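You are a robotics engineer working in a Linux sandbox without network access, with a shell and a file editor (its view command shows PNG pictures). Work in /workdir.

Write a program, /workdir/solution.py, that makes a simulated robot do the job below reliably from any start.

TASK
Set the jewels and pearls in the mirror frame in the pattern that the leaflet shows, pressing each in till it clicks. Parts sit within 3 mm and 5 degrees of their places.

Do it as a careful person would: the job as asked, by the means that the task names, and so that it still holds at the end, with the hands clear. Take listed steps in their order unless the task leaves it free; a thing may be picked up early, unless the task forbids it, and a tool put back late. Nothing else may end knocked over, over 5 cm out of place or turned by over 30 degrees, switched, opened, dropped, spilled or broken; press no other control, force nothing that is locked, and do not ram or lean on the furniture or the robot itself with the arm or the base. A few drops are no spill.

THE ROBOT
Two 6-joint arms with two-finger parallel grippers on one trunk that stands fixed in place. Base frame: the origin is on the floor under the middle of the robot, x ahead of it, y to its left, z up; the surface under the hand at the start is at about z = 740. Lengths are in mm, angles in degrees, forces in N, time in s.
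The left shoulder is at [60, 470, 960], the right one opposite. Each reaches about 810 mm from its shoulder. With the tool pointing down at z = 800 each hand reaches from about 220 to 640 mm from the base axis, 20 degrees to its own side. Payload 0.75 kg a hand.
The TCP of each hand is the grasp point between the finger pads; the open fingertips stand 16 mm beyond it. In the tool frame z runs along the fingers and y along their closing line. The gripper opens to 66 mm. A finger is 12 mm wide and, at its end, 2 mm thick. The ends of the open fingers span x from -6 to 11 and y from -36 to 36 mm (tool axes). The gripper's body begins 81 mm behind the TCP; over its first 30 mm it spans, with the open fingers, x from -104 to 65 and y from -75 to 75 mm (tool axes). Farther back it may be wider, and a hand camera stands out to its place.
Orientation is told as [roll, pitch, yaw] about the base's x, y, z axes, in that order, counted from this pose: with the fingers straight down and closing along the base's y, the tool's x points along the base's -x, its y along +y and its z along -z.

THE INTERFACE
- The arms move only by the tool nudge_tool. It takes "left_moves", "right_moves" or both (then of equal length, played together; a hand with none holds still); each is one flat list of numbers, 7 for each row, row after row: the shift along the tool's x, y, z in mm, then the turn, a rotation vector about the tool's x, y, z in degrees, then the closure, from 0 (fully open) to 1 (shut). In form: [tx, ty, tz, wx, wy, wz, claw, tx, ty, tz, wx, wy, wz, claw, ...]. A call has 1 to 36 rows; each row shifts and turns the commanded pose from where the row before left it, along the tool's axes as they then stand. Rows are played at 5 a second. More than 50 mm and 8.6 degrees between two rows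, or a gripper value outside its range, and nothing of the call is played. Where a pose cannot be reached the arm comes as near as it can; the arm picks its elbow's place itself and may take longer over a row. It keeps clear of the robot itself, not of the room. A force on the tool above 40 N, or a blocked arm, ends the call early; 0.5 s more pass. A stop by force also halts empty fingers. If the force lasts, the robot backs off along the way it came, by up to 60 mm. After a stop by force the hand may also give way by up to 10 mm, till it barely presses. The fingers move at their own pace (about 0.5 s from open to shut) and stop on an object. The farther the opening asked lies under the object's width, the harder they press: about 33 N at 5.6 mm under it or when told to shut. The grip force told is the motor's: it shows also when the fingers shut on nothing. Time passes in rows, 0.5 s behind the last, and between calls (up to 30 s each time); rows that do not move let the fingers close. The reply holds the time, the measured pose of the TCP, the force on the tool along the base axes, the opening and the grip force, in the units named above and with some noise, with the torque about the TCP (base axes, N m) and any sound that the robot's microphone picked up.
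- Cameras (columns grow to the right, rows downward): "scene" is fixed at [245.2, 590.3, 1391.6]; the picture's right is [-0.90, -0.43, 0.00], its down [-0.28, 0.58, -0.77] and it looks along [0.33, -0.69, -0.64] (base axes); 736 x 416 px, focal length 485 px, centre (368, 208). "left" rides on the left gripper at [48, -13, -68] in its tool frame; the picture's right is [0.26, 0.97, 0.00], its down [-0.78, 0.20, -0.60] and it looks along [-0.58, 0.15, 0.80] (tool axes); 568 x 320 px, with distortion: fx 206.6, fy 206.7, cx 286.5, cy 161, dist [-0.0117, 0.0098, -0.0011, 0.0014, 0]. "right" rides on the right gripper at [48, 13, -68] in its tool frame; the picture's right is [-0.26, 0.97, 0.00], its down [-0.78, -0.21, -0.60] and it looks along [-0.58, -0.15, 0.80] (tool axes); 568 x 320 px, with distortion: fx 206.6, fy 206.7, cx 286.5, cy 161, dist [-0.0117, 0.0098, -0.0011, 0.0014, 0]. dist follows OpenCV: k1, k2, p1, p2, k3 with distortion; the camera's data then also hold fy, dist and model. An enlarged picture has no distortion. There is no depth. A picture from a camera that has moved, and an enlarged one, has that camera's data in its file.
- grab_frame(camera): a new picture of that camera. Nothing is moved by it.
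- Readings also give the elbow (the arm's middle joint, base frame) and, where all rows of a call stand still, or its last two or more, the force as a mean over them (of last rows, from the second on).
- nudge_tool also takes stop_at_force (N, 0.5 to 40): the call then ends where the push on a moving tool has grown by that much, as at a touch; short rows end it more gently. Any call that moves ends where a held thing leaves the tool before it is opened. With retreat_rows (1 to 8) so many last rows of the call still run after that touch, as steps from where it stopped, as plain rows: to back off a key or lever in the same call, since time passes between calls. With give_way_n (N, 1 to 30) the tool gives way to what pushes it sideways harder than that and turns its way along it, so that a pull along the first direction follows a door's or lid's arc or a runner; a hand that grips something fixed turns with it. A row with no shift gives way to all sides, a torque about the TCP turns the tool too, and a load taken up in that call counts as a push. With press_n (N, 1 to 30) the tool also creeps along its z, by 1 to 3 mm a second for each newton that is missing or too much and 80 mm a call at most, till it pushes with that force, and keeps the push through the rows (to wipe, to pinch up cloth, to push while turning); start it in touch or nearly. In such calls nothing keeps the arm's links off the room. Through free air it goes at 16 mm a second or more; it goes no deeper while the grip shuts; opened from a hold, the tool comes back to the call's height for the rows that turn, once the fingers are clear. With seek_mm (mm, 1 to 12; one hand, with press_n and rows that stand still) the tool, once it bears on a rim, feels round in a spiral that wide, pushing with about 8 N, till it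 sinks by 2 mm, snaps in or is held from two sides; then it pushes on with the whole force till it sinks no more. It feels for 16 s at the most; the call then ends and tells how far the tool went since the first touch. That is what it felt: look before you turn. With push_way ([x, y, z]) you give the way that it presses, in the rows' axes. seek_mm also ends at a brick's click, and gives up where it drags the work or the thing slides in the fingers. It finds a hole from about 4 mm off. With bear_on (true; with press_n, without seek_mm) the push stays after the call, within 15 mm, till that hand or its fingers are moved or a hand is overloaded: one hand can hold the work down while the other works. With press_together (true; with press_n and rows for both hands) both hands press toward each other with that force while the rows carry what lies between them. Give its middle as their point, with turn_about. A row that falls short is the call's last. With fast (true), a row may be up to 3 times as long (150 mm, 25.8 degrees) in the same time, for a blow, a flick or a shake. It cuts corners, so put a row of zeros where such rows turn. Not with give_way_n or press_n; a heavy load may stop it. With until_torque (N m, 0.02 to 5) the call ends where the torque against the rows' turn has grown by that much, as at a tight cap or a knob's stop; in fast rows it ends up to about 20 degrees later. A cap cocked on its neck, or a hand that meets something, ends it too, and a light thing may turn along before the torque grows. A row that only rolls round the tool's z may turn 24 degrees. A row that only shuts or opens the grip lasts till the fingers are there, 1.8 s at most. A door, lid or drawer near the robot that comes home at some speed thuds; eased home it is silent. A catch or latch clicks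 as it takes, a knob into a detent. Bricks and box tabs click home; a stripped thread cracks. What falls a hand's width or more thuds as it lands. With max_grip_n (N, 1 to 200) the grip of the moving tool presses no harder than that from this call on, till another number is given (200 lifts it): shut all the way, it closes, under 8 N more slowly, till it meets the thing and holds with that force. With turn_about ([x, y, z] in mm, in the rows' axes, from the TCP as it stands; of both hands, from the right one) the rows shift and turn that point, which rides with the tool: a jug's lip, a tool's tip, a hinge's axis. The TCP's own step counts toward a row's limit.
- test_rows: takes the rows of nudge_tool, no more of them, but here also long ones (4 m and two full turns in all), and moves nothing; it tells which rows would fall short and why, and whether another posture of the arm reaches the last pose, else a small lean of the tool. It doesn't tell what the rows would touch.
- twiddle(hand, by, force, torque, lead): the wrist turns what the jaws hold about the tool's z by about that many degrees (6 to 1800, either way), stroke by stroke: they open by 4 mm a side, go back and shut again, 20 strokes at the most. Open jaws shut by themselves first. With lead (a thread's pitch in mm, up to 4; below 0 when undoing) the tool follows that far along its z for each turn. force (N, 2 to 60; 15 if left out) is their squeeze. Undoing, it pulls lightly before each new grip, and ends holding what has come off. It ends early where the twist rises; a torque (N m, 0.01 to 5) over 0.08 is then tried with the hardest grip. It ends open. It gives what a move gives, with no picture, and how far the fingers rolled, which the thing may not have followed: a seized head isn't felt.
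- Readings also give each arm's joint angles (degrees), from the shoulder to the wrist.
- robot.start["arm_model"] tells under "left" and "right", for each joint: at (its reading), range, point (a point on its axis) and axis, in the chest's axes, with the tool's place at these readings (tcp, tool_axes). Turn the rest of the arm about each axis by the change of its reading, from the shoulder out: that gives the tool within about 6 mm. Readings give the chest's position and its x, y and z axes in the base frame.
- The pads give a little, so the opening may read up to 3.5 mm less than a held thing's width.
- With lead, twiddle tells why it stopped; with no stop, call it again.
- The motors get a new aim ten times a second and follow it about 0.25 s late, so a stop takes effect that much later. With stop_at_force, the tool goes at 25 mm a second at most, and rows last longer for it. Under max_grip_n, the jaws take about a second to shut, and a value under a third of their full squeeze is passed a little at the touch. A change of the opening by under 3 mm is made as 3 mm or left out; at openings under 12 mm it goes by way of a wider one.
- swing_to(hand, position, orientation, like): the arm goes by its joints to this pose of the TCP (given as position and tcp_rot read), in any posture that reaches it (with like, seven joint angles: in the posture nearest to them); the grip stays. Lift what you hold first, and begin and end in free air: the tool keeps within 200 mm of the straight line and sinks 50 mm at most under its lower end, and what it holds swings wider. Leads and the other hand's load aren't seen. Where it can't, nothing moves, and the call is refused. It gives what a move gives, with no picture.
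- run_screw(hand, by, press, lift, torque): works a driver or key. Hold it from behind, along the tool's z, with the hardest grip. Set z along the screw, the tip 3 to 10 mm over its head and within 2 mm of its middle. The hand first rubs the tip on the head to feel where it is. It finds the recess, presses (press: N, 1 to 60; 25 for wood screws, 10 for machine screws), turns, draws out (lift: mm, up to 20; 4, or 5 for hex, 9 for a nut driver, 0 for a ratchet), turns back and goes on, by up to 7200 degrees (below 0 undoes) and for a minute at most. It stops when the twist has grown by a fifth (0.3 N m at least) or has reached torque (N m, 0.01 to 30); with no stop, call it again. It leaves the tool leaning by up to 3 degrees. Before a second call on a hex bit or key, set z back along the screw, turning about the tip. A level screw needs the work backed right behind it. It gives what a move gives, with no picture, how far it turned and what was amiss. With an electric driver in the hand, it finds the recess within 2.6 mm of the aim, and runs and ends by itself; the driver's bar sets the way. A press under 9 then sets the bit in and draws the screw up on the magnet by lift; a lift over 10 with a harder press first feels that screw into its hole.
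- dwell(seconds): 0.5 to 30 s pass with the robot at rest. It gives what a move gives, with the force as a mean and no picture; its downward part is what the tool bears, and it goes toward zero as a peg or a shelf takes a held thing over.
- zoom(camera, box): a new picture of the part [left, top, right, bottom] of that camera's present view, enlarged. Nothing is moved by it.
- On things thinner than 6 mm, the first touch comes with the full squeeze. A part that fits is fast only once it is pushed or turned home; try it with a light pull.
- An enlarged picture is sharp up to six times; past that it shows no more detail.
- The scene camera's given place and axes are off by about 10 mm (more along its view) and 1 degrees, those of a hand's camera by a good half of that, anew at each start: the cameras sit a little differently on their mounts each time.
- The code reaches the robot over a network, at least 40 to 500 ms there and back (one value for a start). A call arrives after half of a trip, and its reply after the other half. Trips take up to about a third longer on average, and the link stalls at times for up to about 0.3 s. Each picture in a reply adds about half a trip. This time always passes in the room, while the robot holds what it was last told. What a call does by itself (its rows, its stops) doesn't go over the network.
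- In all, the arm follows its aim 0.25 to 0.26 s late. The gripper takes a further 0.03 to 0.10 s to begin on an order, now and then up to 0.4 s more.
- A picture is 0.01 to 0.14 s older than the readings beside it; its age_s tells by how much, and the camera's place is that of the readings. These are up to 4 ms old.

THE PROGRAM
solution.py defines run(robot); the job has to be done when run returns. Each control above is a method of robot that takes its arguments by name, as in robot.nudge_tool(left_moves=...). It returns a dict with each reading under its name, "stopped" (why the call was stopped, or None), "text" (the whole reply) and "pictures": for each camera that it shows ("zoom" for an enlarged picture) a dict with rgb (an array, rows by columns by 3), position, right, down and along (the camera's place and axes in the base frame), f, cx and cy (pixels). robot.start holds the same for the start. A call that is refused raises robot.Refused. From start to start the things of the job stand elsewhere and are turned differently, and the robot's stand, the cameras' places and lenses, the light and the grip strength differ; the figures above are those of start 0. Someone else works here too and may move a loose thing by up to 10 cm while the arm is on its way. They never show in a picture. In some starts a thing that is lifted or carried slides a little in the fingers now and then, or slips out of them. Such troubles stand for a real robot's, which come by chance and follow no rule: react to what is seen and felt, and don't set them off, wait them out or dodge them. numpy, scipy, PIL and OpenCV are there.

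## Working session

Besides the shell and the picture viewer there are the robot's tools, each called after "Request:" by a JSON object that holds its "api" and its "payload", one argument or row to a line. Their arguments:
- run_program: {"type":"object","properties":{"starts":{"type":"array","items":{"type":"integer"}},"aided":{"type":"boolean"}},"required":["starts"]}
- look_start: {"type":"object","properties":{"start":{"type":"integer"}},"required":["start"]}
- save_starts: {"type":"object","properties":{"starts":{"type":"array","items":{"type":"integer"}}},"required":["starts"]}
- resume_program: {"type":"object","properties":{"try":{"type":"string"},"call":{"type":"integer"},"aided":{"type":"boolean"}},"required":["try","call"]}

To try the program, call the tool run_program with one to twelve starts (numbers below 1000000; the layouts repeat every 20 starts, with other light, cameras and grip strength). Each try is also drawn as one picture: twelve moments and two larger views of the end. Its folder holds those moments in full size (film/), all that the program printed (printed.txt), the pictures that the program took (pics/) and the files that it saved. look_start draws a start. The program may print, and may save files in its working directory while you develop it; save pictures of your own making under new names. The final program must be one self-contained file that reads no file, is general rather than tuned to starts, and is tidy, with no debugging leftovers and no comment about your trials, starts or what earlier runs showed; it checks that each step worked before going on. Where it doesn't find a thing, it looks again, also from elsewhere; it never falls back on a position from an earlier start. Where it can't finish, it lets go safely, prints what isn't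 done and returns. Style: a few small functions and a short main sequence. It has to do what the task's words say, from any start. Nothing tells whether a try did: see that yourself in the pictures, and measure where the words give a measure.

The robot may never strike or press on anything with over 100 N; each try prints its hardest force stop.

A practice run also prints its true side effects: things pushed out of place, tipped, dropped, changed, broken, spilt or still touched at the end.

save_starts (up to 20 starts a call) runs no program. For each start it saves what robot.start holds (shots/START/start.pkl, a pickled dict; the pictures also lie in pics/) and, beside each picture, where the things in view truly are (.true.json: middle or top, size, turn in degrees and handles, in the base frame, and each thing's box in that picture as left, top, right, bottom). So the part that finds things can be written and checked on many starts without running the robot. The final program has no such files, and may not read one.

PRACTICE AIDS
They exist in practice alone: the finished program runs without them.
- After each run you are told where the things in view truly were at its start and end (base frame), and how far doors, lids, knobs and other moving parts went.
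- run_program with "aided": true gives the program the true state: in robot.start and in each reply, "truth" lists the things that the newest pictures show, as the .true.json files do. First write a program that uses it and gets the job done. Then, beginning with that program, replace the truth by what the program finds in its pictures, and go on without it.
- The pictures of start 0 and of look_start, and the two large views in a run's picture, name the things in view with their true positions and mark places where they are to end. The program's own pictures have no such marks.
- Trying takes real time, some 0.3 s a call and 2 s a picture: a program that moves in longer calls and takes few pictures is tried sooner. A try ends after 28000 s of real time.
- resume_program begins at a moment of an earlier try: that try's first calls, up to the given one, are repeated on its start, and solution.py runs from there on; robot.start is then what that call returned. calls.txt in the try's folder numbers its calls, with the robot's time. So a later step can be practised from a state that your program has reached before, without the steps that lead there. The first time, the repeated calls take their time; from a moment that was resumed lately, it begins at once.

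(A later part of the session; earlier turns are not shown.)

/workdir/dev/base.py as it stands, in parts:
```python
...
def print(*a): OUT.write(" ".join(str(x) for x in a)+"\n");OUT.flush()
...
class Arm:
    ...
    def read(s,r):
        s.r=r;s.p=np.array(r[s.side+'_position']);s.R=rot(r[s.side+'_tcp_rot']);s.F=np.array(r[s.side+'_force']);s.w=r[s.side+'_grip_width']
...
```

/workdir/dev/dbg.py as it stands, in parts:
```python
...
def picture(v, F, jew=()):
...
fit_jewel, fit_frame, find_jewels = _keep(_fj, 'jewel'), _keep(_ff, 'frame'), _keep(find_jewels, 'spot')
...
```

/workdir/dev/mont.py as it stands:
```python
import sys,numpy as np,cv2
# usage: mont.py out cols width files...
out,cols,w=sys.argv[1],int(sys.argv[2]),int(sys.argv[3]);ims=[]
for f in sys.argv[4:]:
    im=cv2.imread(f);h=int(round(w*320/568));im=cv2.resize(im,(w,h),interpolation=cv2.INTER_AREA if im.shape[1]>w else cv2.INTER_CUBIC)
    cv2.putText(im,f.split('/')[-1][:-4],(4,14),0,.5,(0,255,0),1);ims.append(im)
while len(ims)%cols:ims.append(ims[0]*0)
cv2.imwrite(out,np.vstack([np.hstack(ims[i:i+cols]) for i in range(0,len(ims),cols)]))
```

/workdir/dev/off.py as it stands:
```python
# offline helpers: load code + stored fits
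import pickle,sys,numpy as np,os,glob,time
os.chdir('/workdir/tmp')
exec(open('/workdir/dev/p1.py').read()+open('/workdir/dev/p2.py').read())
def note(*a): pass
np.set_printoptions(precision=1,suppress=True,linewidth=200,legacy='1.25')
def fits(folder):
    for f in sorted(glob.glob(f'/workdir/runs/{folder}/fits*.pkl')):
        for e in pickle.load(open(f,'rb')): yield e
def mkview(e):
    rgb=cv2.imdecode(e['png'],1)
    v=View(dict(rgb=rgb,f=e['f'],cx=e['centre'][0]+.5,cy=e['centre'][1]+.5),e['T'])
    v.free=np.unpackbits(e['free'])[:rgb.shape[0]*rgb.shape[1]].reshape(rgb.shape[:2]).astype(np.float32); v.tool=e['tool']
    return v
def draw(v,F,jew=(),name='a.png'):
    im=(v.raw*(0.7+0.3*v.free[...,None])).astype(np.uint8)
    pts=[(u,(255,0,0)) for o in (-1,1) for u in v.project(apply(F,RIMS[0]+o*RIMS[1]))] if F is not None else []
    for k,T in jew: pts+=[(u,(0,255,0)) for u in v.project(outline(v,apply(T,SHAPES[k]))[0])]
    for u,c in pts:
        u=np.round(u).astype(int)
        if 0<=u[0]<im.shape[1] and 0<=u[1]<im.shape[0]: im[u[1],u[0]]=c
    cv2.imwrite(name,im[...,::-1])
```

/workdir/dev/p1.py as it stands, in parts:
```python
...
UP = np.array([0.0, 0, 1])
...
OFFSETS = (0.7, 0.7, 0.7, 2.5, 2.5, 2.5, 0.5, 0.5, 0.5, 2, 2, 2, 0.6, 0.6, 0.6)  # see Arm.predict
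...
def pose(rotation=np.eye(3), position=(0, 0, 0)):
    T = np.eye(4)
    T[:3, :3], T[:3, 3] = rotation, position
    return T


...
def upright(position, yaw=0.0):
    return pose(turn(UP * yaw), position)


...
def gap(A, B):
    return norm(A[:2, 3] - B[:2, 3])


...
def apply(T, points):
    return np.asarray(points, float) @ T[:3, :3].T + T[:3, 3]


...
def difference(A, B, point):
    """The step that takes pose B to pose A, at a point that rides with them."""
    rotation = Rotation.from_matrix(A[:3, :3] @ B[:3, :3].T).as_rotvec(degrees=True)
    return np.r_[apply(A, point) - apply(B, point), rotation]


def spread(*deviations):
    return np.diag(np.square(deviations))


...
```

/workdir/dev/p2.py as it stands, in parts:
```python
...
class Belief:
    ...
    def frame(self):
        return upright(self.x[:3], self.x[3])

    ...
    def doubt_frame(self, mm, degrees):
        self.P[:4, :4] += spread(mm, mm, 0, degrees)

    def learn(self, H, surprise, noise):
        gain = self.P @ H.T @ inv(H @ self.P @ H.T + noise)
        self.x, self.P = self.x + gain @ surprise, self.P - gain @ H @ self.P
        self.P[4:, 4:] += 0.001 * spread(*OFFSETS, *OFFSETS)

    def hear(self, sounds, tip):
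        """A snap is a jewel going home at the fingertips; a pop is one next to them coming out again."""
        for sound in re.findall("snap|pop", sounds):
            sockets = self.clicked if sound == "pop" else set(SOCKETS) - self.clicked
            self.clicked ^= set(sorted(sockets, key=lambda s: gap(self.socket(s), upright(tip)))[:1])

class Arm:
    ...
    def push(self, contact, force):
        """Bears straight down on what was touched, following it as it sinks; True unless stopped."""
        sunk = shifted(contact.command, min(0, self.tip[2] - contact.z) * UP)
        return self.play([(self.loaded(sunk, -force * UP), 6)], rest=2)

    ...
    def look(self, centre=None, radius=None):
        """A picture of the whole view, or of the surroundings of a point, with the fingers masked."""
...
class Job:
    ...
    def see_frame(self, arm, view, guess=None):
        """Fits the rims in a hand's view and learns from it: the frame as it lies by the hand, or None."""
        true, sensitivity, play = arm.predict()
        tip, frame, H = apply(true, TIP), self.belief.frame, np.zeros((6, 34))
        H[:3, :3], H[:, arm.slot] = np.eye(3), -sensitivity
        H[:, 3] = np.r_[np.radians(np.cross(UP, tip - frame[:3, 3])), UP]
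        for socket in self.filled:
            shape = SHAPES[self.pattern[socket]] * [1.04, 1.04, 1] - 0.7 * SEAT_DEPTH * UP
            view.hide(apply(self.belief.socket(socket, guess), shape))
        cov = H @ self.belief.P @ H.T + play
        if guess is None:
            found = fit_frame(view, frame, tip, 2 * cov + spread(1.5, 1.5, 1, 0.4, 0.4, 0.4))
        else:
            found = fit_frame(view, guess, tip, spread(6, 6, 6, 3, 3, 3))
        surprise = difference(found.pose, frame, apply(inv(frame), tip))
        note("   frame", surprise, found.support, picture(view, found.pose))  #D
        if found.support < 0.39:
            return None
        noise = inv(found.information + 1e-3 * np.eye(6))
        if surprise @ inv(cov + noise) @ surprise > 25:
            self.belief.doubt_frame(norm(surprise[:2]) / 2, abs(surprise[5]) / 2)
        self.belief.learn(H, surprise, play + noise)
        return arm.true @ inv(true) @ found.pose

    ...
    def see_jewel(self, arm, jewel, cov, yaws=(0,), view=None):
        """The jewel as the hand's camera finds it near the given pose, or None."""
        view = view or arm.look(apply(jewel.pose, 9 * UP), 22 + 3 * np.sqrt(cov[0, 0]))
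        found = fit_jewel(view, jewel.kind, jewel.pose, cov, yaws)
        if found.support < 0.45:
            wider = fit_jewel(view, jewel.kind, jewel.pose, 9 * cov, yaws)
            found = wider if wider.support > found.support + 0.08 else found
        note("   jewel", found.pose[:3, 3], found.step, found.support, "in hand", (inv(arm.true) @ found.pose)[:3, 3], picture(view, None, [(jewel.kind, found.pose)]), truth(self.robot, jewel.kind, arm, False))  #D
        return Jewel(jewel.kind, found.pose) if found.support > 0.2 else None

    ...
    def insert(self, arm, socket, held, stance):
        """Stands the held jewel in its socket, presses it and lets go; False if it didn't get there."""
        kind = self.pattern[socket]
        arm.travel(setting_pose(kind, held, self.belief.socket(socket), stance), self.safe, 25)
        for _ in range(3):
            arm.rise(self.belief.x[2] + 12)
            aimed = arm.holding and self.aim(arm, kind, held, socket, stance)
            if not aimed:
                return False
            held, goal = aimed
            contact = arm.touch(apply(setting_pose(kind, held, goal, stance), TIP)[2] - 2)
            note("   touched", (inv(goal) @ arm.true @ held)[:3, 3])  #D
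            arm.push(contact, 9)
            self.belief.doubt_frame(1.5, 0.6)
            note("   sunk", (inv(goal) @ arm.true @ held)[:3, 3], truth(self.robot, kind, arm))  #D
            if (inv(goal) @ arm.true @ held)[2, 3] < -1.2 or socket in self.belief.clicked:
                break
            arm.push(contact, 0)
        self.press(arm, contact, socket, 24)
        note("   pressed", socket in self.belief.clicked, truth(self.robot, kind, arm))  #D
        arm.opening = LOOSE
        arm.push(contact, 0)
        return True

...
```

```bash
cd /workdir && cat > dev/t9.py <<'E'
exec(open('/workdir/dev/off.py').read())
E=[e for e in fits('015_start101') if e['name']=='frame']
for e in E:
    v=mkview(e); g,p,c=e['args']; f=fit_frame(v,e['out'][1],p,spread(6,6,6,3,3,3))
    o=[]
    for s in (0.97,1.03):
        v.f=e['f']*s; o.append(round(fit_frame(v,e['out'][1],p,spread(6,6,6,3,3,3)).support,2))
    v.f=e['f']
    print(e['n'],round(e['out'][0],2),round(f.support,2),f.step,o,e['f'],v.raw.shape)
    if e['n'] in (3,9): draw(v,f.pose,name=f"/tmp/f{e['n']}.png")
E
python3 dev/t9.py; python3 dev/mont.py /tmp/a.png 1 1400 /tmp/f3.png /tmp/f9.png
```

```text
1 0.18 0.21 [ 5.1 -4.6 -1.  -2.8 -0.1  4.1] [0.22, 0.38] 205.4 (319, 568, 3)
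2 0.41 0.46 [-2.5 -7.1 -2.   1.9 -1.1  1.7] [0.47, 0.46] 205.4 (319, 568, 3)
3 0.38 0.49 [-1.5 -1.   1.6  1.6 -0.2  0.8] [0.48, 0.47] 205.4 (319, 568, 3)
4 0.4 0.44 [-0.5 -1.6  0.4  0.8  0.   0.5] [0.43, 0.45] 205.4 (319, 568, 3)
5 0.37 0.46 [-3.6 -4.7  4.4  1.8 -0.9  2.4] [0.43, 0.42] 205.4 (319, 568, 3)
6 0.45 0.49 [-1.8 -2.   0.5  0.9 -0.7  0.4] [0.49, 0.48] 205.4 (319, 568, 3)
7 0.38 0.45 [-3.9 -3.2  4.3  1.3 -0.3  2.3] [0.42, 0.41] 205.4 (319, 568, 3)
8 0.47 0.49 [ 0.2 -1.8  0.3  0.7  0.2  0.4] [0.47, 0.49] 205.4 (319, 568, 3)
9 0.38 0.44 [-2.9 -2.6  3.8  0.9 -0.1  2.1] [0.41, 0.42] 205.4 (319, 568, 3)
10 0.48 0.49 [-0.2 -1.3  0.4  0.5  0.1  0.3] [0.46, 0.49] 205.4 (319, 568, 3)
11 0.37 0.42 [-1.9 -4.1  4.4  1.6 -0.4  1.7] [0.41, 0.4] 205.4 (319, 568, 3)
```

View /tmp/a.png

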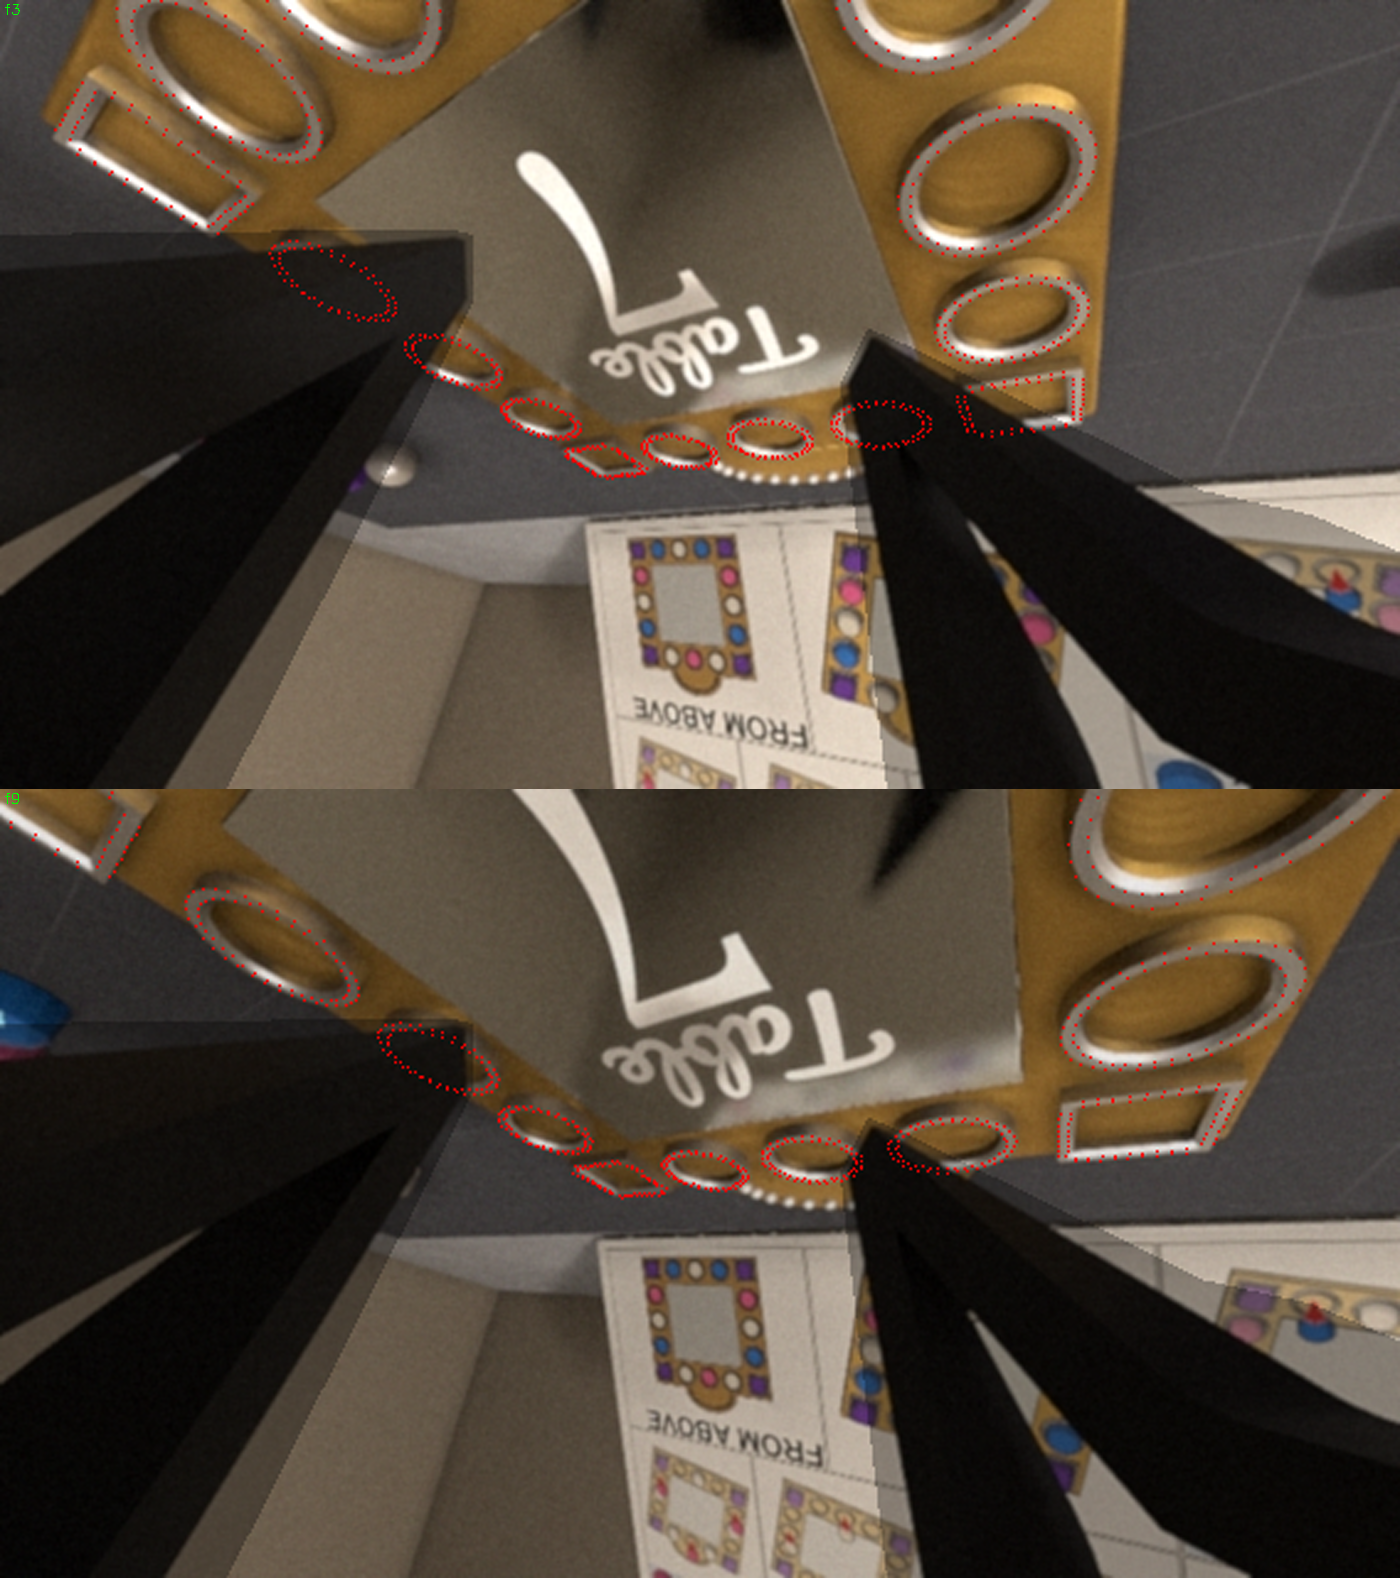

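```bash
cd /workdir && for d in runs/015_start104 runs/015_start106 runs/015_start105; do echo "## $d"; grep -v '^\.' $d/out.txt | grep -B6 '^LOST' | cut -c1-170; done; echo; grep -n -B7 -A12 'heard: pop' runs/015_start102/out.txt | cut -c1-190
```

```text
## runs/015_start104
   frame [-0.8 -0.8 -0.1  0.1  0.1 -0.1] 0.49 d130
   pressed home True d131
RESULT (2, 0) True pink(567,4,769 y-21 t0)
===== right pink [ 484.7 -295.5] (-1, -2)
   spot 4 [('bl', 480, -237)] d132
   jewel [ 485.1 -298.7  749.6] [ 0.3 -3.2  0.   0.  -0.  -0.4] 0.03 in hand [ 6.8 -3.5 83.4] d133 pink(422,-271,758 y-76 t0)
LOST purp(406,83,769 y-179 t0) pear(567,-36,770 y-54 t0) pink(446,83,769 y-112 t0) pear(566,44,770 y-129 t0) purp(407,-77,769 y180 t0) blue(550,-175,758 y-90 t0) blue(485
## runs/015_start106
   sunk [ 1.5 -1.2 -2.7] pear(565,52,771 y-111 t1)
   pressed True pear(565,53,770 y-112 t0)
RESULT (2, 1) True pear(565,53,770 y-112 t0)
===== left pearl [554.4 214.8] (-2, 0)
   spot 10 [('pe', 550, 273), ('pe', 611, 190), ('bl', 487, 153)] d083
   jewel [554.7 214.3 752.1] [ 0.3 -0.5  0.9  0.   0.1  0.7] 0.14 in hand [ 0.4  4.3 73.9] d084 pear(550,275,759 y-90 t0)
LOST purp(403,86,769 y-177 t0) pear(615,-235,759 y-90 t0) pink(485,275,758 y-90 t0) pear(565,53,770 y-112 t0) purp(563,93,769 y-87 t0) blue(550,-175,758 y-90 t0) blue(485
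## runs/015_start105
RESULT (-2, -2) True purp(405,-80,769 y-178 t0)
===== left purple [612.2 215.2] (2, 2)
   spot 16 [('pu', 614, 217), ('pe', 552, 280), ('pe', 616, 157), ('pe', 616, 281)] d025
   jewel [613.7 217.1 753.2] [ 0.1 -0.3  2.  -0.3 -0.  -3.4] 0.61 in hand [ 8.2 -1.5 89.5] d026 purp(615,215,758 y-90 t0)
take purple 32.73 (16 az-0 t18) (17 az3 t18)
   jewel [614.3 217.3 753.5] [ 0.7  0.3  0.3 -0.   0.   0.2] 0.06 in hand [17.4  3.9 37.8] d027 purp(681,206,758 y-95 t0)
LOST purp(485,215,758 y-90 t0) pear(615,-235,759 y-90 t0) pink(485,275,758 y-90 t0) pear(615,275,759 y-90 t0) purp(405,-80,769 y-178 t0) blue(550,-175,758 y-90 t0) blue(4

361-.touch l 432 tip [487.7 -80.6 765.3] lag [ 4.8  0.2  5.9  0.  -0.2 -0.1] F [-9.5 14.7  5.6] w 22.20
362-   touched [ 1.1 -1.4 -2.6]
363-.push l 434 tip [487.  -79.8 765. ] lag [10.4 -7.1 21.3 -1.8 -1.7 -0.1] F [-2.1  4.3 11. ] w 22.20
364-   sunk [ 0.3 -0.5 -2.9] pear(490,-77,771 y-92 t1)
365-.push l 436 tip [486.5 -79.4 765. ] lag [ 16.  -14.2  37.7  -3.7  -3.    0.1] F [ 0.6  0.7 13.3] w 22.20
366-.push l 438 tip [486.8 -79.1 764.8] lag [ 19.7 -18.4  46.3  -4.9  -3.8   0.2] F [ 11.7 -13.3  15.3] w 22.20
367-.push l 439 tip [485.5 -77.6 763.4] lag [ 22.3 -21.3  53.8  -5.5  -4.4  -0. ] F [ 7.  -7.3 16.1] w 22.10 heard: snap
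368:.push l 442 tip [486.2 -78.6 763.5] lag [ 8.2 -3.6 17.  -1.  -0.9  0.4] F [ 1.6 -1.7 13.5] w 22.10 heard: pop
369-   pressed False pear(490,-77,770 y-95 t2)
370-.push l 444 tip [483.1 -82.7 763.3] lag [-0.6 -0.7  0.3  0.7  0.1 -0.2] F [-1.   0.6  2.4] w 33.00 heard: snap
371-.rise l 446 tip [486.9 -85.2 779. ] lag [ -3.6   5.9 -24.1   2.3   1.3  -0.1] F [ 0.4  1.1 -5.1] w 33.10
372-.rise l 447 tip [491.2 -91.3 802.9] lag [ -3.3   4.9 -24.8   2.1   1.3  -0.1] F [ 0.2 -0.9 -4.7] w 33.10
373-RESULT (0, -2) True pear(490,-77,769 y-97 t0)
374-===== left pearl [619.8 153.1] (2, 1)
375-.travel l 451 tip [598.7 163.6 807.4] lag [  0.6   2.4 -14.    0.4   0.9   0. ] F [11.4 -7.2 -5.2] w 46.10
376-   spot 11 [('pe', 617, 152)] d073
377-   jewel [615.2 151.7 752. ] [-1.3  0.1  2.5  0.  -0.   0.9] 0.53 in hand [10.5 -1.6 74.9] d074 pear(615,155,759 y-90 t0)
378-take pearl 46.46 (22 az-30 t24) (25 az-40 t24)
379-.settle l 454 tip [617.2 150.1 787.5] lag [ 0.1  1.   1.2  0.3  0.7 -0.1] F [-11.7   8.3   3.3] w 46.10
380-   jewel [613.5 152.2 751.8] [-1.7  0.5 -0.2  0.  -0.   0. ] 0.55 in hand [26.7 -0.1 46.4] d075 pear(615,155,759 y-90 t0)
--
608-   touched [ 0.2 -0.  -1.2]
609-.push r 711 tip [564.7  -1.  768.5] lag [ 8.2 10.  19.9  1.9 -2.2  0.2] F [7.5 8.6 7.4] w 22.20
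610-   sunk [ 0.8  0.5 -2.4] pink(568,3,771 y-23 t1)
611-.push r 713 tip [564.3  -1.4 768.5] lag [14.8 16.2 37.   3.4 -3.6  0.1] F [ 4.   3.3 11.5] w 22.20
612-.push r 715 tip [564.   -1.5 768.4] lag [18.6 19.9 45.8  4.2 -4.6  0.2] F [ 4.9  3.9 14. ] w 22.20
613-.push r 716 tip [563.7  -1.7 768.4] lag [22.5 23.7 54.7  5.2 -5.5  0.3] F [12.8 12.2 17.2] w 22.20
614-.push r 718 tip [560.6  -5.3 763.6] lag [23.9 23.9 58.3  5.  -5.7  0.5] F [ 8.2  8.6 21.7] w 22.10 heard: snap
615:.push r 721 tip [562.   -4.1 763.5] lag [ 3.8  4.9 15.9  0.8 -0.7  0.1] F [-3.1 -2.9 14.7] w 22.00 heard: pop
616-   pressed False pink(568,2,769 y-30 t2)
617-.push r 723 tip [563.1  -0.6 763.8] lag [-1.8  2.4  0.3 -0.3  0.5  0. ] F [-10.9 -10.9   4. ] w 33.00
618-.rise r 725 tip [568.4   3.  778.3] lag [ -4.5  -1.7 -24.6  -1.5   1.8   0. ] F [ 3.5  3.9 -6.1] w 33.00
619-.rise r 726 tip [574.8   8.3 806.3] lag [ -2.8  -0.8 -21.3  -1.2   1.4   0.2] F [11.4 11.9 -3.6] w 33.00
620-.travel r 727 tip [566.3  -0.8 798. ] lag [ 1.3 -1.3  0.3 -0.   0.1 -0.2] F [-11.9 -11.1   1.7] w 33.00
621-.settle r 729 tip [565.4   3.9 789.9] lag [-1.   1.3  0.  -0.4  0.5 -0.2] F [-10.4 -10.2   1.9] w 33.00
622-   frame [-1.7 -2.3  0.2 -0.1  0.1 -0.5] 0.50 d125
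623-.settle r 732 tip [565.4  -2.  786.9] lag [-0.6  1.2  1.6 -0.2  0.2 -0.1] F [-8.1 -7.9  2.5] w 0.00
624-.touch r 733 tip [565.8  -1.7 784.8] lag [ 0.2  2.   2.   0.   0.1 -0. ] F [-7.8 -5.7  2.7] w 0.00
625-.touch r 734 tip [565.6  -1.5 783.4] lag [ 0.4  2.6  3.1  0.2 -0.  -0. ] F [-3.  -2.8  2.6] w 0.00
626-.touch r 735 tip [565.2  -2.4 779.6] lag [ 0.5  2.1  1.8 -0.2  0.3 -0.1] F [-1.6 -1.6  2.4] w 0.00
627-.touch r 736 tip [565.8  -1.6 779.6] lag [ 1.5  3.3  4.3  0.3 -0.2 -0. ] F [3.  3.3 1.5] w 0.00
```

```bash
cd /workdir && python3 - <<'E'
import glob,re,numpy as np
for d in sorted(glob.glob('/workdir/runs/01[0-35]_start*')):
    L=[l for l in open(d+'/out.txt') if not l.startswith('.')]
    o=[];n=0;moved=0
    for i,l in enumerate(L):
        if l.startswith('====='): cur=l[6:].split()[1]; n+=1
        if l.startswith('   jewel') and i+1<len(L) and L[i+1].startswith('   frame'):
            a=[np.array(x.split(),float) for x in re.findall(r'\[([^\]]*)\]',l)]
            s=a[1]
            if s[2]<-1.1 and np.hypot(*s[:2])<0.45*abs(s[2]): o.append((n,cur,round(s[2],1)))
    lost=sum(l.startswith('LOST') for l in L)
    if o or lost: print(d[-12:],o,'lost',lost)
E
grep -h -o "stopped.\{0,70\}" runs/01[0-35]_start*/out.txt | sed 's/row [0-9]*//; s/(left hand)//; s/(right hand)//' | cut -c1-60 | sort | uniq -c; grep -l "thud" runs/01[0-35]_start*/out.txt
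```

```text
s/010_start0 [] lost 6
s/010_start3 [] lost 1
/011_start10 [] lost 1
s/011_start4 [] lost 1
s/011_start5 [(10, 'pearl', np.float64(-1.3))] lost 1
s/011_start7 [] lost 2
s/011_start9 [(5, 'purple', np.float64(-1.7)), (6, 'purple', np.float64(-2.0))] lost 0
/012_start11 [] lost 1
s/012_start7 [(12, 'pink', np.float64(-2.7))] lost 0
/013_start14 [(6, 'purple', np.float64(-2.0)), (7, 'purple', np.float64(-1.6))] lost 2
/013_start19 [(8, 'pearl', np.float64(-2.1)), (15, 'pink', np.float64(-2.8))] lost 1
/013_start22 [(22, 'blue', np.float64(-3.9))] lost 1
015_start100 [(4, 'purple', np.float64(-2.6)), (22, 'blue', np.float64(-5.4))] lost 1
015_start104 [] lost 1
015_start105 [] lost 1
015_start106 [] lost 1
015_start108 [] lost 1
015_start115 [(21, 'blue', np.float64(-1.7))] lost 0
      4 stopped in  : the arm was blocked (hand on something outside
      1 stopped in  : the arm was blocked; the commanded pose is now
      1 stopped in  : the force on the tool passed its limit at 40 
     43 stopped in  : the force on the tool passed its limit at 40 N
      1 stopped in  : the force on the tool passed its limit at 41 N
```

```bash
cd /workdir && awk '/===== right blue \[ 553.7/{f=1} f{print}' runs/015_start100/out.txt | cut -c1-180 | sed -n 8,42p; awk '/===== left pearl \[561.3/{f=1} /===== right pink \[ 558.7/{exit} f{print}' runs/015_start109/out.txt | grep -v '^\.' | cut -c1-170 | head -48
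```

```text
   miss [ -3.1  -4.4 -28.4  -0.4   1.8  -0.6]
.settle r 936 tip [ 551.4 -239.6  760.1] lag [-3.3  1.5 -1.3  0.2  0.6  0.1] F [-9.  -2.4  2.8] w 45.60
.settle r 938 tip [ 552.6 -239.7  760.6] lag [-3.6  0.9 -2.2  0.1  0.9  0.3] F [-10.5  -4.5   2.2] w 45.60
.lower r 939 tip [ 553.1 -239.7  759. ] lag [-2.5  1.  -2.3  0.2  0.6  0.4] F [-10.3  -3.9   3. ] w 45.60
   jewel [ 556.5 -237.8  751.8] [ 0.  -0.5 -0.6  0.4  0.1  0.3] 0.67 in hand [ 4.   0.3 23.4] d165 blue(550,-235,758 y-90 t0)
   miss [-0.9 -0.1 -0.8  0.2  0.1 -0.3]
.grip r 942 tip [ 553.7 -239.2  759.1] lag [-2.1  1.5 -2.3  0.3  0.5  0.4] F [-10.   -4.5   1. ] w 22.60
   jewel [ 557.3 -237.7  751.7] [ 0.8  0.1 -0.2 -0.  -0.  -0.2] 0.68 in hand [ 3.9 -0.3 23.6] d166 blue(550,-235,759 y-90 t0)
.rise r 944 tip [ 564.4 -234.4  788.6] lag [ -7.   -0.7 -19.5  -0.4   2.1   0.2] F [-0.1  0.9 -5.5] w 22.60
.rise r 945 tip [ 570.2 -231.9  806. ] lag [ -6.1  -0.2 -19.3  -0.4   2.4   0.5] F [ 0.   1.  -5.8] w 22.60
.travel r 947 tip [479.9 -71.4 797.3] lag [-3.6  0.5 -2.   0.2  0.4  0.3] F [-13.7 -11.9   0.5] w 22.60
.settle r 949 tip [487.3 -71.3 788.3] lag [-1.9  0.3  1.  -0.3  0.2  0.2] F [-4.6 -3.5  2.1] w 22.60
   jewel [490.5 -68.7 781. ] [ 0.1  0.1  0.1  0.1 -0.1  0.4] 0.32 in hand [ 3.7 -0.2 23.5] d167 blue(483,-66,788 y-72 t1)
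   frame [-0.5  0.1 -0.3  0.1 -0.   0.1] 0.52 d168
   foot [ 5.8  2.5 15.7] [-1.  -0.2] aside [-1.9  0.1  0.   0.8 -0.1 -0. ] grip height [-3.7 -1.5  7.4]
.settle r 953 tip [482.3 -74.5 773.9] lag [-2.7 -0.6 -2.5 -0.1  0.4  0.3] F [-12.2 -11.1   2. ] w 22.60
.settle r 955 tip [483.7 -73.  778.6] lag [-1.9 -0.2 -1.1 -0.3  0.2  0. ] F [-10.3  -9.4   1.6] w 22.60
   jewel [488.9 -70.  765.9] [ 1.7  0.3 -5.4  0.8 -1.6 -2.3] 0.37 in hand [ 2.2 -1.3 28.9] d169 blue(480,-68,778 y-73 t1)
   frame [ 0.2  0.1 -0.3  0.2 -0.   0.1] 0.56 d170
   foot [3.6 1.3 0.6] [-2.4 -0.7] aside [-2.9 -1.4  0.  -0.9  2.2  0.3] grip height [-5.3 -1.4 12.9]
.settle r 959 tip [481.4 -73.3 782.7] lag [-2.5  0.1 -1.3 -0.5  0.2  0.2] F [-12.9 -10.6   2. ] w 22.60
   jewel [486.5 -70.5 769.7] [ 0.2  0.  -0.2 -0.  -0.2  0.5] 0.43 in hand [ 2.  -1.4 29.1] d171 blue(477,-68,782 y-72 t2)
   frame [-0.   0.1 -0.1  0.2  0.   0.1] 0.58 d172
   foot [1.3 1.1 4.2] [-0.7  0.1] aside [-0.1 -0.4  0.   0.3  0.4  0.2] grip height [-5.5 -1.3 13.1]
.touch r 961 tip [481.9 -72.9 780.1] lag [-1.5  1.1 -1.5 -0.2  0.   0.2] F [-11.4  -9.6   0.8] w 22.60
.touch r 962 tip [482.1 -72.8 779. ] lag [-0.7  1.7 -0.1  0.  -0.3  0.2] F [1.9 2.4 2.6] w 22.60
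.touch r 963 tip [480.2 -73.9 774.1] lag [-2.1  1.2 -2.3 -0.1  0.4  0.2] F [-15.3 -12.6   1.2] w 22.60
.touch r 964 tip [480.2 -73.8 773.5] lag [-1.5  1.8 -0.4  0.1  0.3  0.2] F [-13.5 -12.    3.6] w 22.60
.touch r 965 tip [480.6 -73.8 773.1] lag [-0.4  2.4  1.7  0.4  0.1  0.2] F [-2.7 -1.8  2.8] w 22.60
.touch r 966 tip [481.1 -73.7 772.6] lag [ 0.7  2.9  3.7  0.6 -0.2  0.2] F [-3.3 -2.6  5. ] w 22.60
   touched [ 0.8  0.7 -6.1]
.push r 968 tip [482.1 -74.1 770.5] lag [ 3.4  5.7  8.6  1.1 -0.8  0.1] F [-8.  -7.   5.4] w 22.60
   sunk [ 1.8  0.2 -8.1] blue(478,-69,770 y-72 t0)
.push r 970 tip [482.4 -74.1 770.1] lag [ 6.1  9.1 19.3  1.9 -1.5  0. ] F [ 0.2  0.9 15.4] w 22.60
.push r 971 tip [483.  -74.1 769.1] lag [ 8.1 11.1 23.9  2.5 -2.2  0. ] F [10.6 11.3 17.8] w 22.30 heard: snap
===== left pearl [561.3 273.5] (-2, 0)
   spot 10 [('pe', 557, 214), ('pe', 559, 273)] d095
   jewel [559.3 272.7 748.2] [ 0.1 -0.4 -0.9  0.  -0.1  0.9] 0.49 in hand [ 4.6  0.  67.2] d096 pear(550,275,759 y-90 t0)
take pearl 4.53 (2 az-22 t4) (2 az-54 t4)
   jewel [560.7 272.9 745.2] [ 1.4  0.3 -2.9 -0.2 -0.3  0.4] 0.37 in hand [13.5 -0.6 56.5] d097 pear(550,275,759 y-90 t0)
   miss [ -5.5   1.5 -34.4   0.8   2.1   0.5]
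   jewel [558.4 272.8 748.7] [-2.3 -0.1  3.4  0.1  0.1  0.4] 0.47 in hand [ 6.6 -0.9 19.8] d098 pear(550,275,759 y-90 t0)
   miss [-3.2  0.3  2.8  0.   0.6  0.1]
   jewel [558.6 272.8 748.6] [ 0.1 -0.  -0.1  0.   0.  -0.1] 0.42 in hand [ 2.4 -0.4 24.4] d099 pear(550,275,759 y-90 t0)
   miss [ 1.1 -0.9 -1.5  0.1 -0.   0.4]
   jewel [559.  272.6 749.2] [ 0.5 -0.2  0.7  0.   0.  -1.1] 0.37 in hand [ 3.4  0.2 23.7] d100 pear(550,275,760 y-90 t0)
   jewel [410.1 -11.1 775.6] [-0.3  0.2  0.4  0.1  0.2 -0. ] 0.58 in hand [ 3.6  0.1 23.3] d101 pear(404,-8,785 y-122 t1)
   frame [-0.8 -0.3 -0.1 -0.   0.1 -0. ] 0.55 d102
   foot [ 4.3 -4.7 12.6] [-0.1  0.9] aside [-2.7  0.8  0.  -0.1 -0.5 -0.3] grip height [-3.9  2.2  6.9]
   jewel [405.7  -7.6 768.8] [-0.2  0.   0.2  0.1  0.1 -0.1] 0.53 in hand [ 3.8 -0.  23.1] d103 pear(399,-4,778 y-123 t0)
   frame [ 0.  -0.1  0.3 -0.1  0.   0.2] 0.61 d104
   foot [-0.  -0.6  5.5] [ 0.  -0.1] aside [ 0.9 -0.8  0.  -0.6 -0.4  0.1] grip height [-3.7  2.2  6.7]
   jewel [407.2  -8.1 768.6] [-0.1  0.   0.1  0.1  0.  -0.1] 0.53 in hand [ 3.8 -0.1 22.9] d105 pear(401,-5,778 y-123 t1)
   frame [-0.3  0.   0.2 -0.1  0.1  0.1] 0.60 d106
   foot [ 1.7 -1.4  5.3] [-0.3  0.3] aside [-0.9 -0.2  0.  -0.2  0.  -0.1] grip height [-3.6  2.3  6.6]
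   touched [ 2.7 -2.9  1.2]
   sunk [ 1.5 -1.3 -1.5] pear(400,-5,772 y-125 t15)
   pressed False pear(400,-5,772 y-125 t14)
   frame [ 0.1 -0.1 -0.2 -0.2 -0.1 -0.1] 0.51 d107
   pressed home False d108
   frame [-0.  -0.4 -0.2 -0.2 -0.1 -0. ] 0.50 d109
   pressed home False d110
   frame [ 0.3 -0.5  0.  -0.1 -0.1  0. ] 0.52 d111
   pressed home False d112
RESULT (-2, 0) False pear(400,-6,771 y-125 t12)
===== aside right pearl [405.9  -7.5 759.7] [ 625.6 -298.7  748. ]
   spot 11 [('pe', 563, 225), ('pe', 723, -170), ('bl', 490, 152)] d113
   jewel [407.1  -9.7 762.2] [ 0.1 -1.1  2.4 -7.1 -6.5  1.4] 0.36 in hand [ 6.9 -4.8 68.2] d114 pear(400,-6,771 y-125 t12)
take pearl 4.53 (2 az53 t4) (2 az17 t4)
   jewel [407.9  -9.4 762.6] [ 0.8  0.3  0.4 -0.3 -0.3  0.1] 0.33 in hand [11.   0.3 42.4] d115 pear(400,-6,771 y-125 t12)
   miss [ -1.   -6.3 -19.7  -1.8   1.   -0.4]
   jewel [407.9  -9.4 762.7] [-0.1  0.1  0.  -0.2 -0.2  0.1] 0.38 in hand [ 5.1 -0.8 21.7] d116 pear(400,-6,771 y-125 t12)
   miss [-0.5 -1.5  1.1 -0.2 -0.1 -0.3]
   jewel [407.8  -9.3 762.9] [-0.1  0.2  0.2 -0.2 -0.3  0.1] 0.39 in hand [ 4.5 -0.8 22.3] d117 pear(400,-6,771 y-125 t12)
   miss [-0.  -1.1  0.6 -0.5 -0.2 -0. ]
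   jewel [406.7  -8.1 763.4] [-1.   1.1  0.5  0.1  0.1  1.5] 0.41 in hand [ 4.4 -0.3 21.2] d118 pear(399,-4,772 y-124 t9)
===== right pearl [ 626.5 -234.6] (2, -1)
   spot 10 [('pe', 625, -296), ('pe', 623, -236)] d119
   jewel [ 621.9 -237.2  748.2] [-1.  -1.4 -1.   0.  -0.  -0.3] 0.48 in hand [14.3 -9.7 84.6] d120 pear(615,-235,759 y-90 t0)
take pearl 62.15 (28 az8 t28) (34 az41 t28)
   jewel [ 621.9 -238.2  748.5] [-0.  -1.   0.3 -0.   0.   0.2] 0.53 in hand [27.6 -7.3 43.7] d121 pear(615,-235,759 y-90 t0)
   miss [ -3.1  -6.9 -27.8  -1.9   3.   -1.2]
   jewel [ 622.2 -238.5  748.5] [ 0.3 -0.3 -0.1  0.  -0.  -0.1] 0.51 in hand [ 8.1 -1.  20.3] d122 pear(615,-235,759 y-90 t0)
```

```bash
cd /workdir && python3 - <<'E'
p=open('dev/p2.py').read()
def rep(a,b,n=1):
    global p
    assert p.count(a)==n,(a,p.count(a))
    p=p.replace(a,b)
rep('''        cov = H @ self.belief.P @ H.T + play
        if guess is None:
            found = fit_frame(view, frame, tip, 2 * cov + spread(1.5, 1.5, 1, 0.4, 0.4, 0.4))
        else:
            found = fit_frame(view, guess, tip, spread(6, 6, 6, 3, 3, 3))
        surprise = difference(found.pose, frame, apply(inv(frame), tip))
        note("   frame", surprise, found.support, picture(view, found.pose))  #D
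        if found.support < 0.39:
            return None
        noise = inv(found.information + 1e-3 * np.eye(6))
        if surprise @ inv(cov + noise) @ surprise > 25:
            self.belief.doubt_frame(norm(surprise[:2]) / 2, abs(surprise[5]) / 2)
        self.belief.learn(H, surprise, play + noise)
''','''        cov = 2 * (H @ self.belief.P @ H.T + play) + spread(1.5, 1.5, 1, 0.4, 0.4, 0.4)
        found = fit_frame(view, frame if guess is None else guess, tip, cov)
        if found.support < 0.48:
            freer = fit_frame(view, found.pose, tip, spread(6, 6, 6, 4, 4, 4))
            found = freer if freer.support > found.support + 0.03 else found
        surprise = difference(found.pose, frame, apply(inv(frame), tip))
        note("   frame", surprise, found.support, picture(view, found.pose))  #D
        if found.support < 0.38:
            return None
        self.belief.learn(H, surprise, play + inv(found.information + 1e-3 * np.eye(6)))
''')
rep('''    def learn(self, H, surprise, noise):
        gain =''','''    def learn(self, H, surprise, noise):
        """Takes in a sight of the frame. A great surprise means that it has moved, or else wrong offsets."""
        def unlikely():
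            return surprise @ inv(H @ self.P @ H.T + noise) @ surprise > 25

        if unlikely():
            self.doubt_frame(norm(surprise[:2]) / 2, abs(surprise[5]) / 2)
        if unlikely():
            self.P[4:, 4:] += 0.2 * spread(*OFFSETS, *OFFSETS) * H[:, 4:].any(0)
        gain =''')
rep('''        view = view or arm.look(apply(jewel.pose, 9 * UP), 22 + 3 * np.sqrt(cov[0, 0]))
        found = fit_jewel(view, jewel.kind, jewel.pose, cov, yaws)
        if found.support < 0.45:
            wider = fit_jewel(view, jewel.kind, jewel.pose, 9 * cov, yaws)
            found = wider if wider.support > found.support + 0.08 else found
''','''        def merit(fitted):
            off_centre = abs(apply(inv(arm.true) @ fitted.pose, 9 * UP)[1])
            return fitted.support - 0.15 * off_centre * arm.holding

        view = view or arm.look(apply(jewel.pose, 9 * UP), 22 + 3 * np.sqrt(cov[0, 0]))
        found = fit_jewel(view, jewel.kind, jewel.pose, cov, yaws)
        if found.support < 0.45:
            freer = fit_jewel(view, jewel.kind, jewel.pose, 9 * cov, yaws)
            found = freer if merit(freer) > merit(found) + 0.08 else found
''')
rep('''            arm.push(contact, 9)
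            self.belief.doubt_frame(1.5, 0.6)
''','''            if gap(arm.true @ held, goal) < 3:
                arm.push(contact, 9)
            self.belief.doubt_frame(1.5, 0.6)
''')
open('dev/p2.py','w').write(p)
E
cat > dev/m17.py <<'E'
# how do wrong (shifted) frame fits score with the freer refit?
exec(open('/workdir/dev/off.py').read())
rng=np.random.default_rng(0); out=[]
for name in ['015_start101','015_start107','015_start108','013_start13','015_start104']:
    E=[e for e in fits(name) if e['name']=='frame']
    for e in [E[k] for k in rng.choice(len(E),6,replace=False)]:
        v=mkview(e); g,p,c=e['args']; P=e['out'][1]
        best=fit_frame(v,P,p,spread(6,6,6,4,4,4)); w=[]
        for d in ((40,0,0),(-40,0,0),(0,40,0),(0,-40,0)):
            f=fit_frame(v,best.pose@upright(d),p,spread(6,6,6,4,4,4))
            w.append(round(f.support,2) if gap(f.pose,best.pose)>15 else None)
        print(name,e['n'],round(e['out'][0],2),round(best.support,2),best.step,w,flush=True)
E
timeout 560 python3 dev/m17.py
```

```text
015_start101 3 0.38 0.5 [-1.5 -1.   1.7  1.7 -0.2  0.8] [0.27, 0.34, 0.18, 0.24]
015_start101 5 0.37 0.46 [-3.7 -4.6  4.4  1.8 -1.   2.4] [0.28, 0.28, 0.16, 0.19]
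015_start101 8 0.47 0.48 [-0.1 -2.1  0.4  0.8  0.1  0.4] [0.32, 0.29, 0.25, 0.21]
015_start101 4 0.4 0.44 [-2.5 -1.3  0.   0.6 -0.5  1.3] [0.29, 0.28, 0.22, 0.22]
015_start101 1 0.18 0.22 [ 4.5 -4.3 -1.8 -3.2 -0.5  4.2] [0.19, 0.42, 0.15, 0.12]
015_start101 6 0.45 0.49 [-1.7 -2.   0.2  0.8 -0.7  0.4] [0.28, 0.27, 0.23, 0.26]
015_start107 132 0.54 0.55 [-0.  -0.1 -0.1  0.6 -0.3  0.1] [0.28, 0.56, 0.22, 0.15]
015_start107 75 0.57 0.57 [ 0.  -0.1  0.   0.1  0.1 -0. ] [0.12, 0.12, 0.48, 0.3]
015_start107 159 0.51 0.52 [-0.2 -0.1  0.6  0.4 -0.2 -0.1] [0.15, 0.16, 0.24, 0.26]
015_start107 113 0.5 0.5 [ 0.2 -0.1 -0.1  0.2  0.5  0.1] [0.21, 0.22, 0.32, 0.26]
015_start107 101 0.46 0.46 [ 2.1  0.4 -3.1  1.6 -0.2  0.7] [0.2, 0.15, 0.28, 0.27]
015_start107 171 0.51 0.52 [-0.1 -0.2  0.7  0.5  0.   0. ] [0.1, 0.18, 0.2, 0.34]
015_start108 1 0.25 0.28 [-0.9 -2.3  2.4  1.4  1.  -0.6] [0.2, 0.22, 0.17, 0.22]
015_start108 53 0.53 0.54 [ 0.1 -0.  -0.1  0.1 -0.3  0.2] [0.24, 0.27, 0.39, 0.29]
015_start108 116 0.51 0.51 [ 0.1 -0.  -0.1  0.1  0.3  0. ] [0.22, 0.48, 0.15, 0.15]
015_start108 2 0.45 0.48 [ 0.9  0.3  0.1 -0.   0.5 -0.2] [0.29, 0.32, 0.21, 0.21]
015_start108 159 0.52 0.53 [-0.5 -0.1  0.3  0.2 -0.5  0. ] [0.16, 0.18, 0.21, 0.31]
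015_start108 97 0.52 0.53 [ 0.   0.   0.3 -0.2  0.2 -0. ] [0.09, 0.06, 0.39, 0.24]
013_start13 2 0.49 0.53 [ 0.5 -1.   0.4  0.6  0.4  0.1] [0.29, 0.35, 0.22, 0.26]
013_start13 67 0.47 0.5 [ 0.2  0.4 -0.  -0.2  0.1  0. ] [0.27, 0.29, 0.21, 0.21]
013_start13 7 0.47 0.51 [ 0.8  1.4  0.6 -0.5  0.4 -0.2] [0.28, 0.27, 0.27, 0.3]
013_start13 202 0.55 0.56 [-0.  -0.1 -0.1  0.2 -0.1 -0. ] [0.26, 0.57, 0.2, 0.14]
013_start13 104 0.55 0.59 [ 0.1  0.1  0.1 -0.3 -0.8  0.1] [0.46, 0.24, 0.29, 0.29]
013_start13 110 0.52 0.53 [ 0.3 -0.1 -0.1  0.1  0.4 -0. ] [0.2, 0.33, 0.4, 0.3]
015_start104 1 0.28 0.47 [ 6.3  6.7  7.1 -5.6  2.4  2.3] [0.27, 0.29, 0.22, 0.25]
015_start104 183 0.51 0.52 [ 0.1 -0.1 -0.1  0.5  0.1  0.2] [0.1, 0.22, 0.57, 0.26]
015_start104 92 0.56 0.56 [-0.1  0.   0.4 -0.   0.4 -0. ] [0.07, 0.09, 0.39, 0.21]
015_start104 192 0.54 0.55 [-0.1 -0.2  0.2  0.8 -0.5 -0. ] [0.16, 0.21, 0.18, 0.47]
015_start104 116 0.56 0.56 [ 0.  -0.1  0.1  0.4  0.2  0.1] [0.29, 0.56, 0.16, 0.17]
015_start104 32 0.57 0.57 [-0.2 -0.   0.3  0.3  0.   0.2] [0.28, 0.32, 0.24, 0.28]
```

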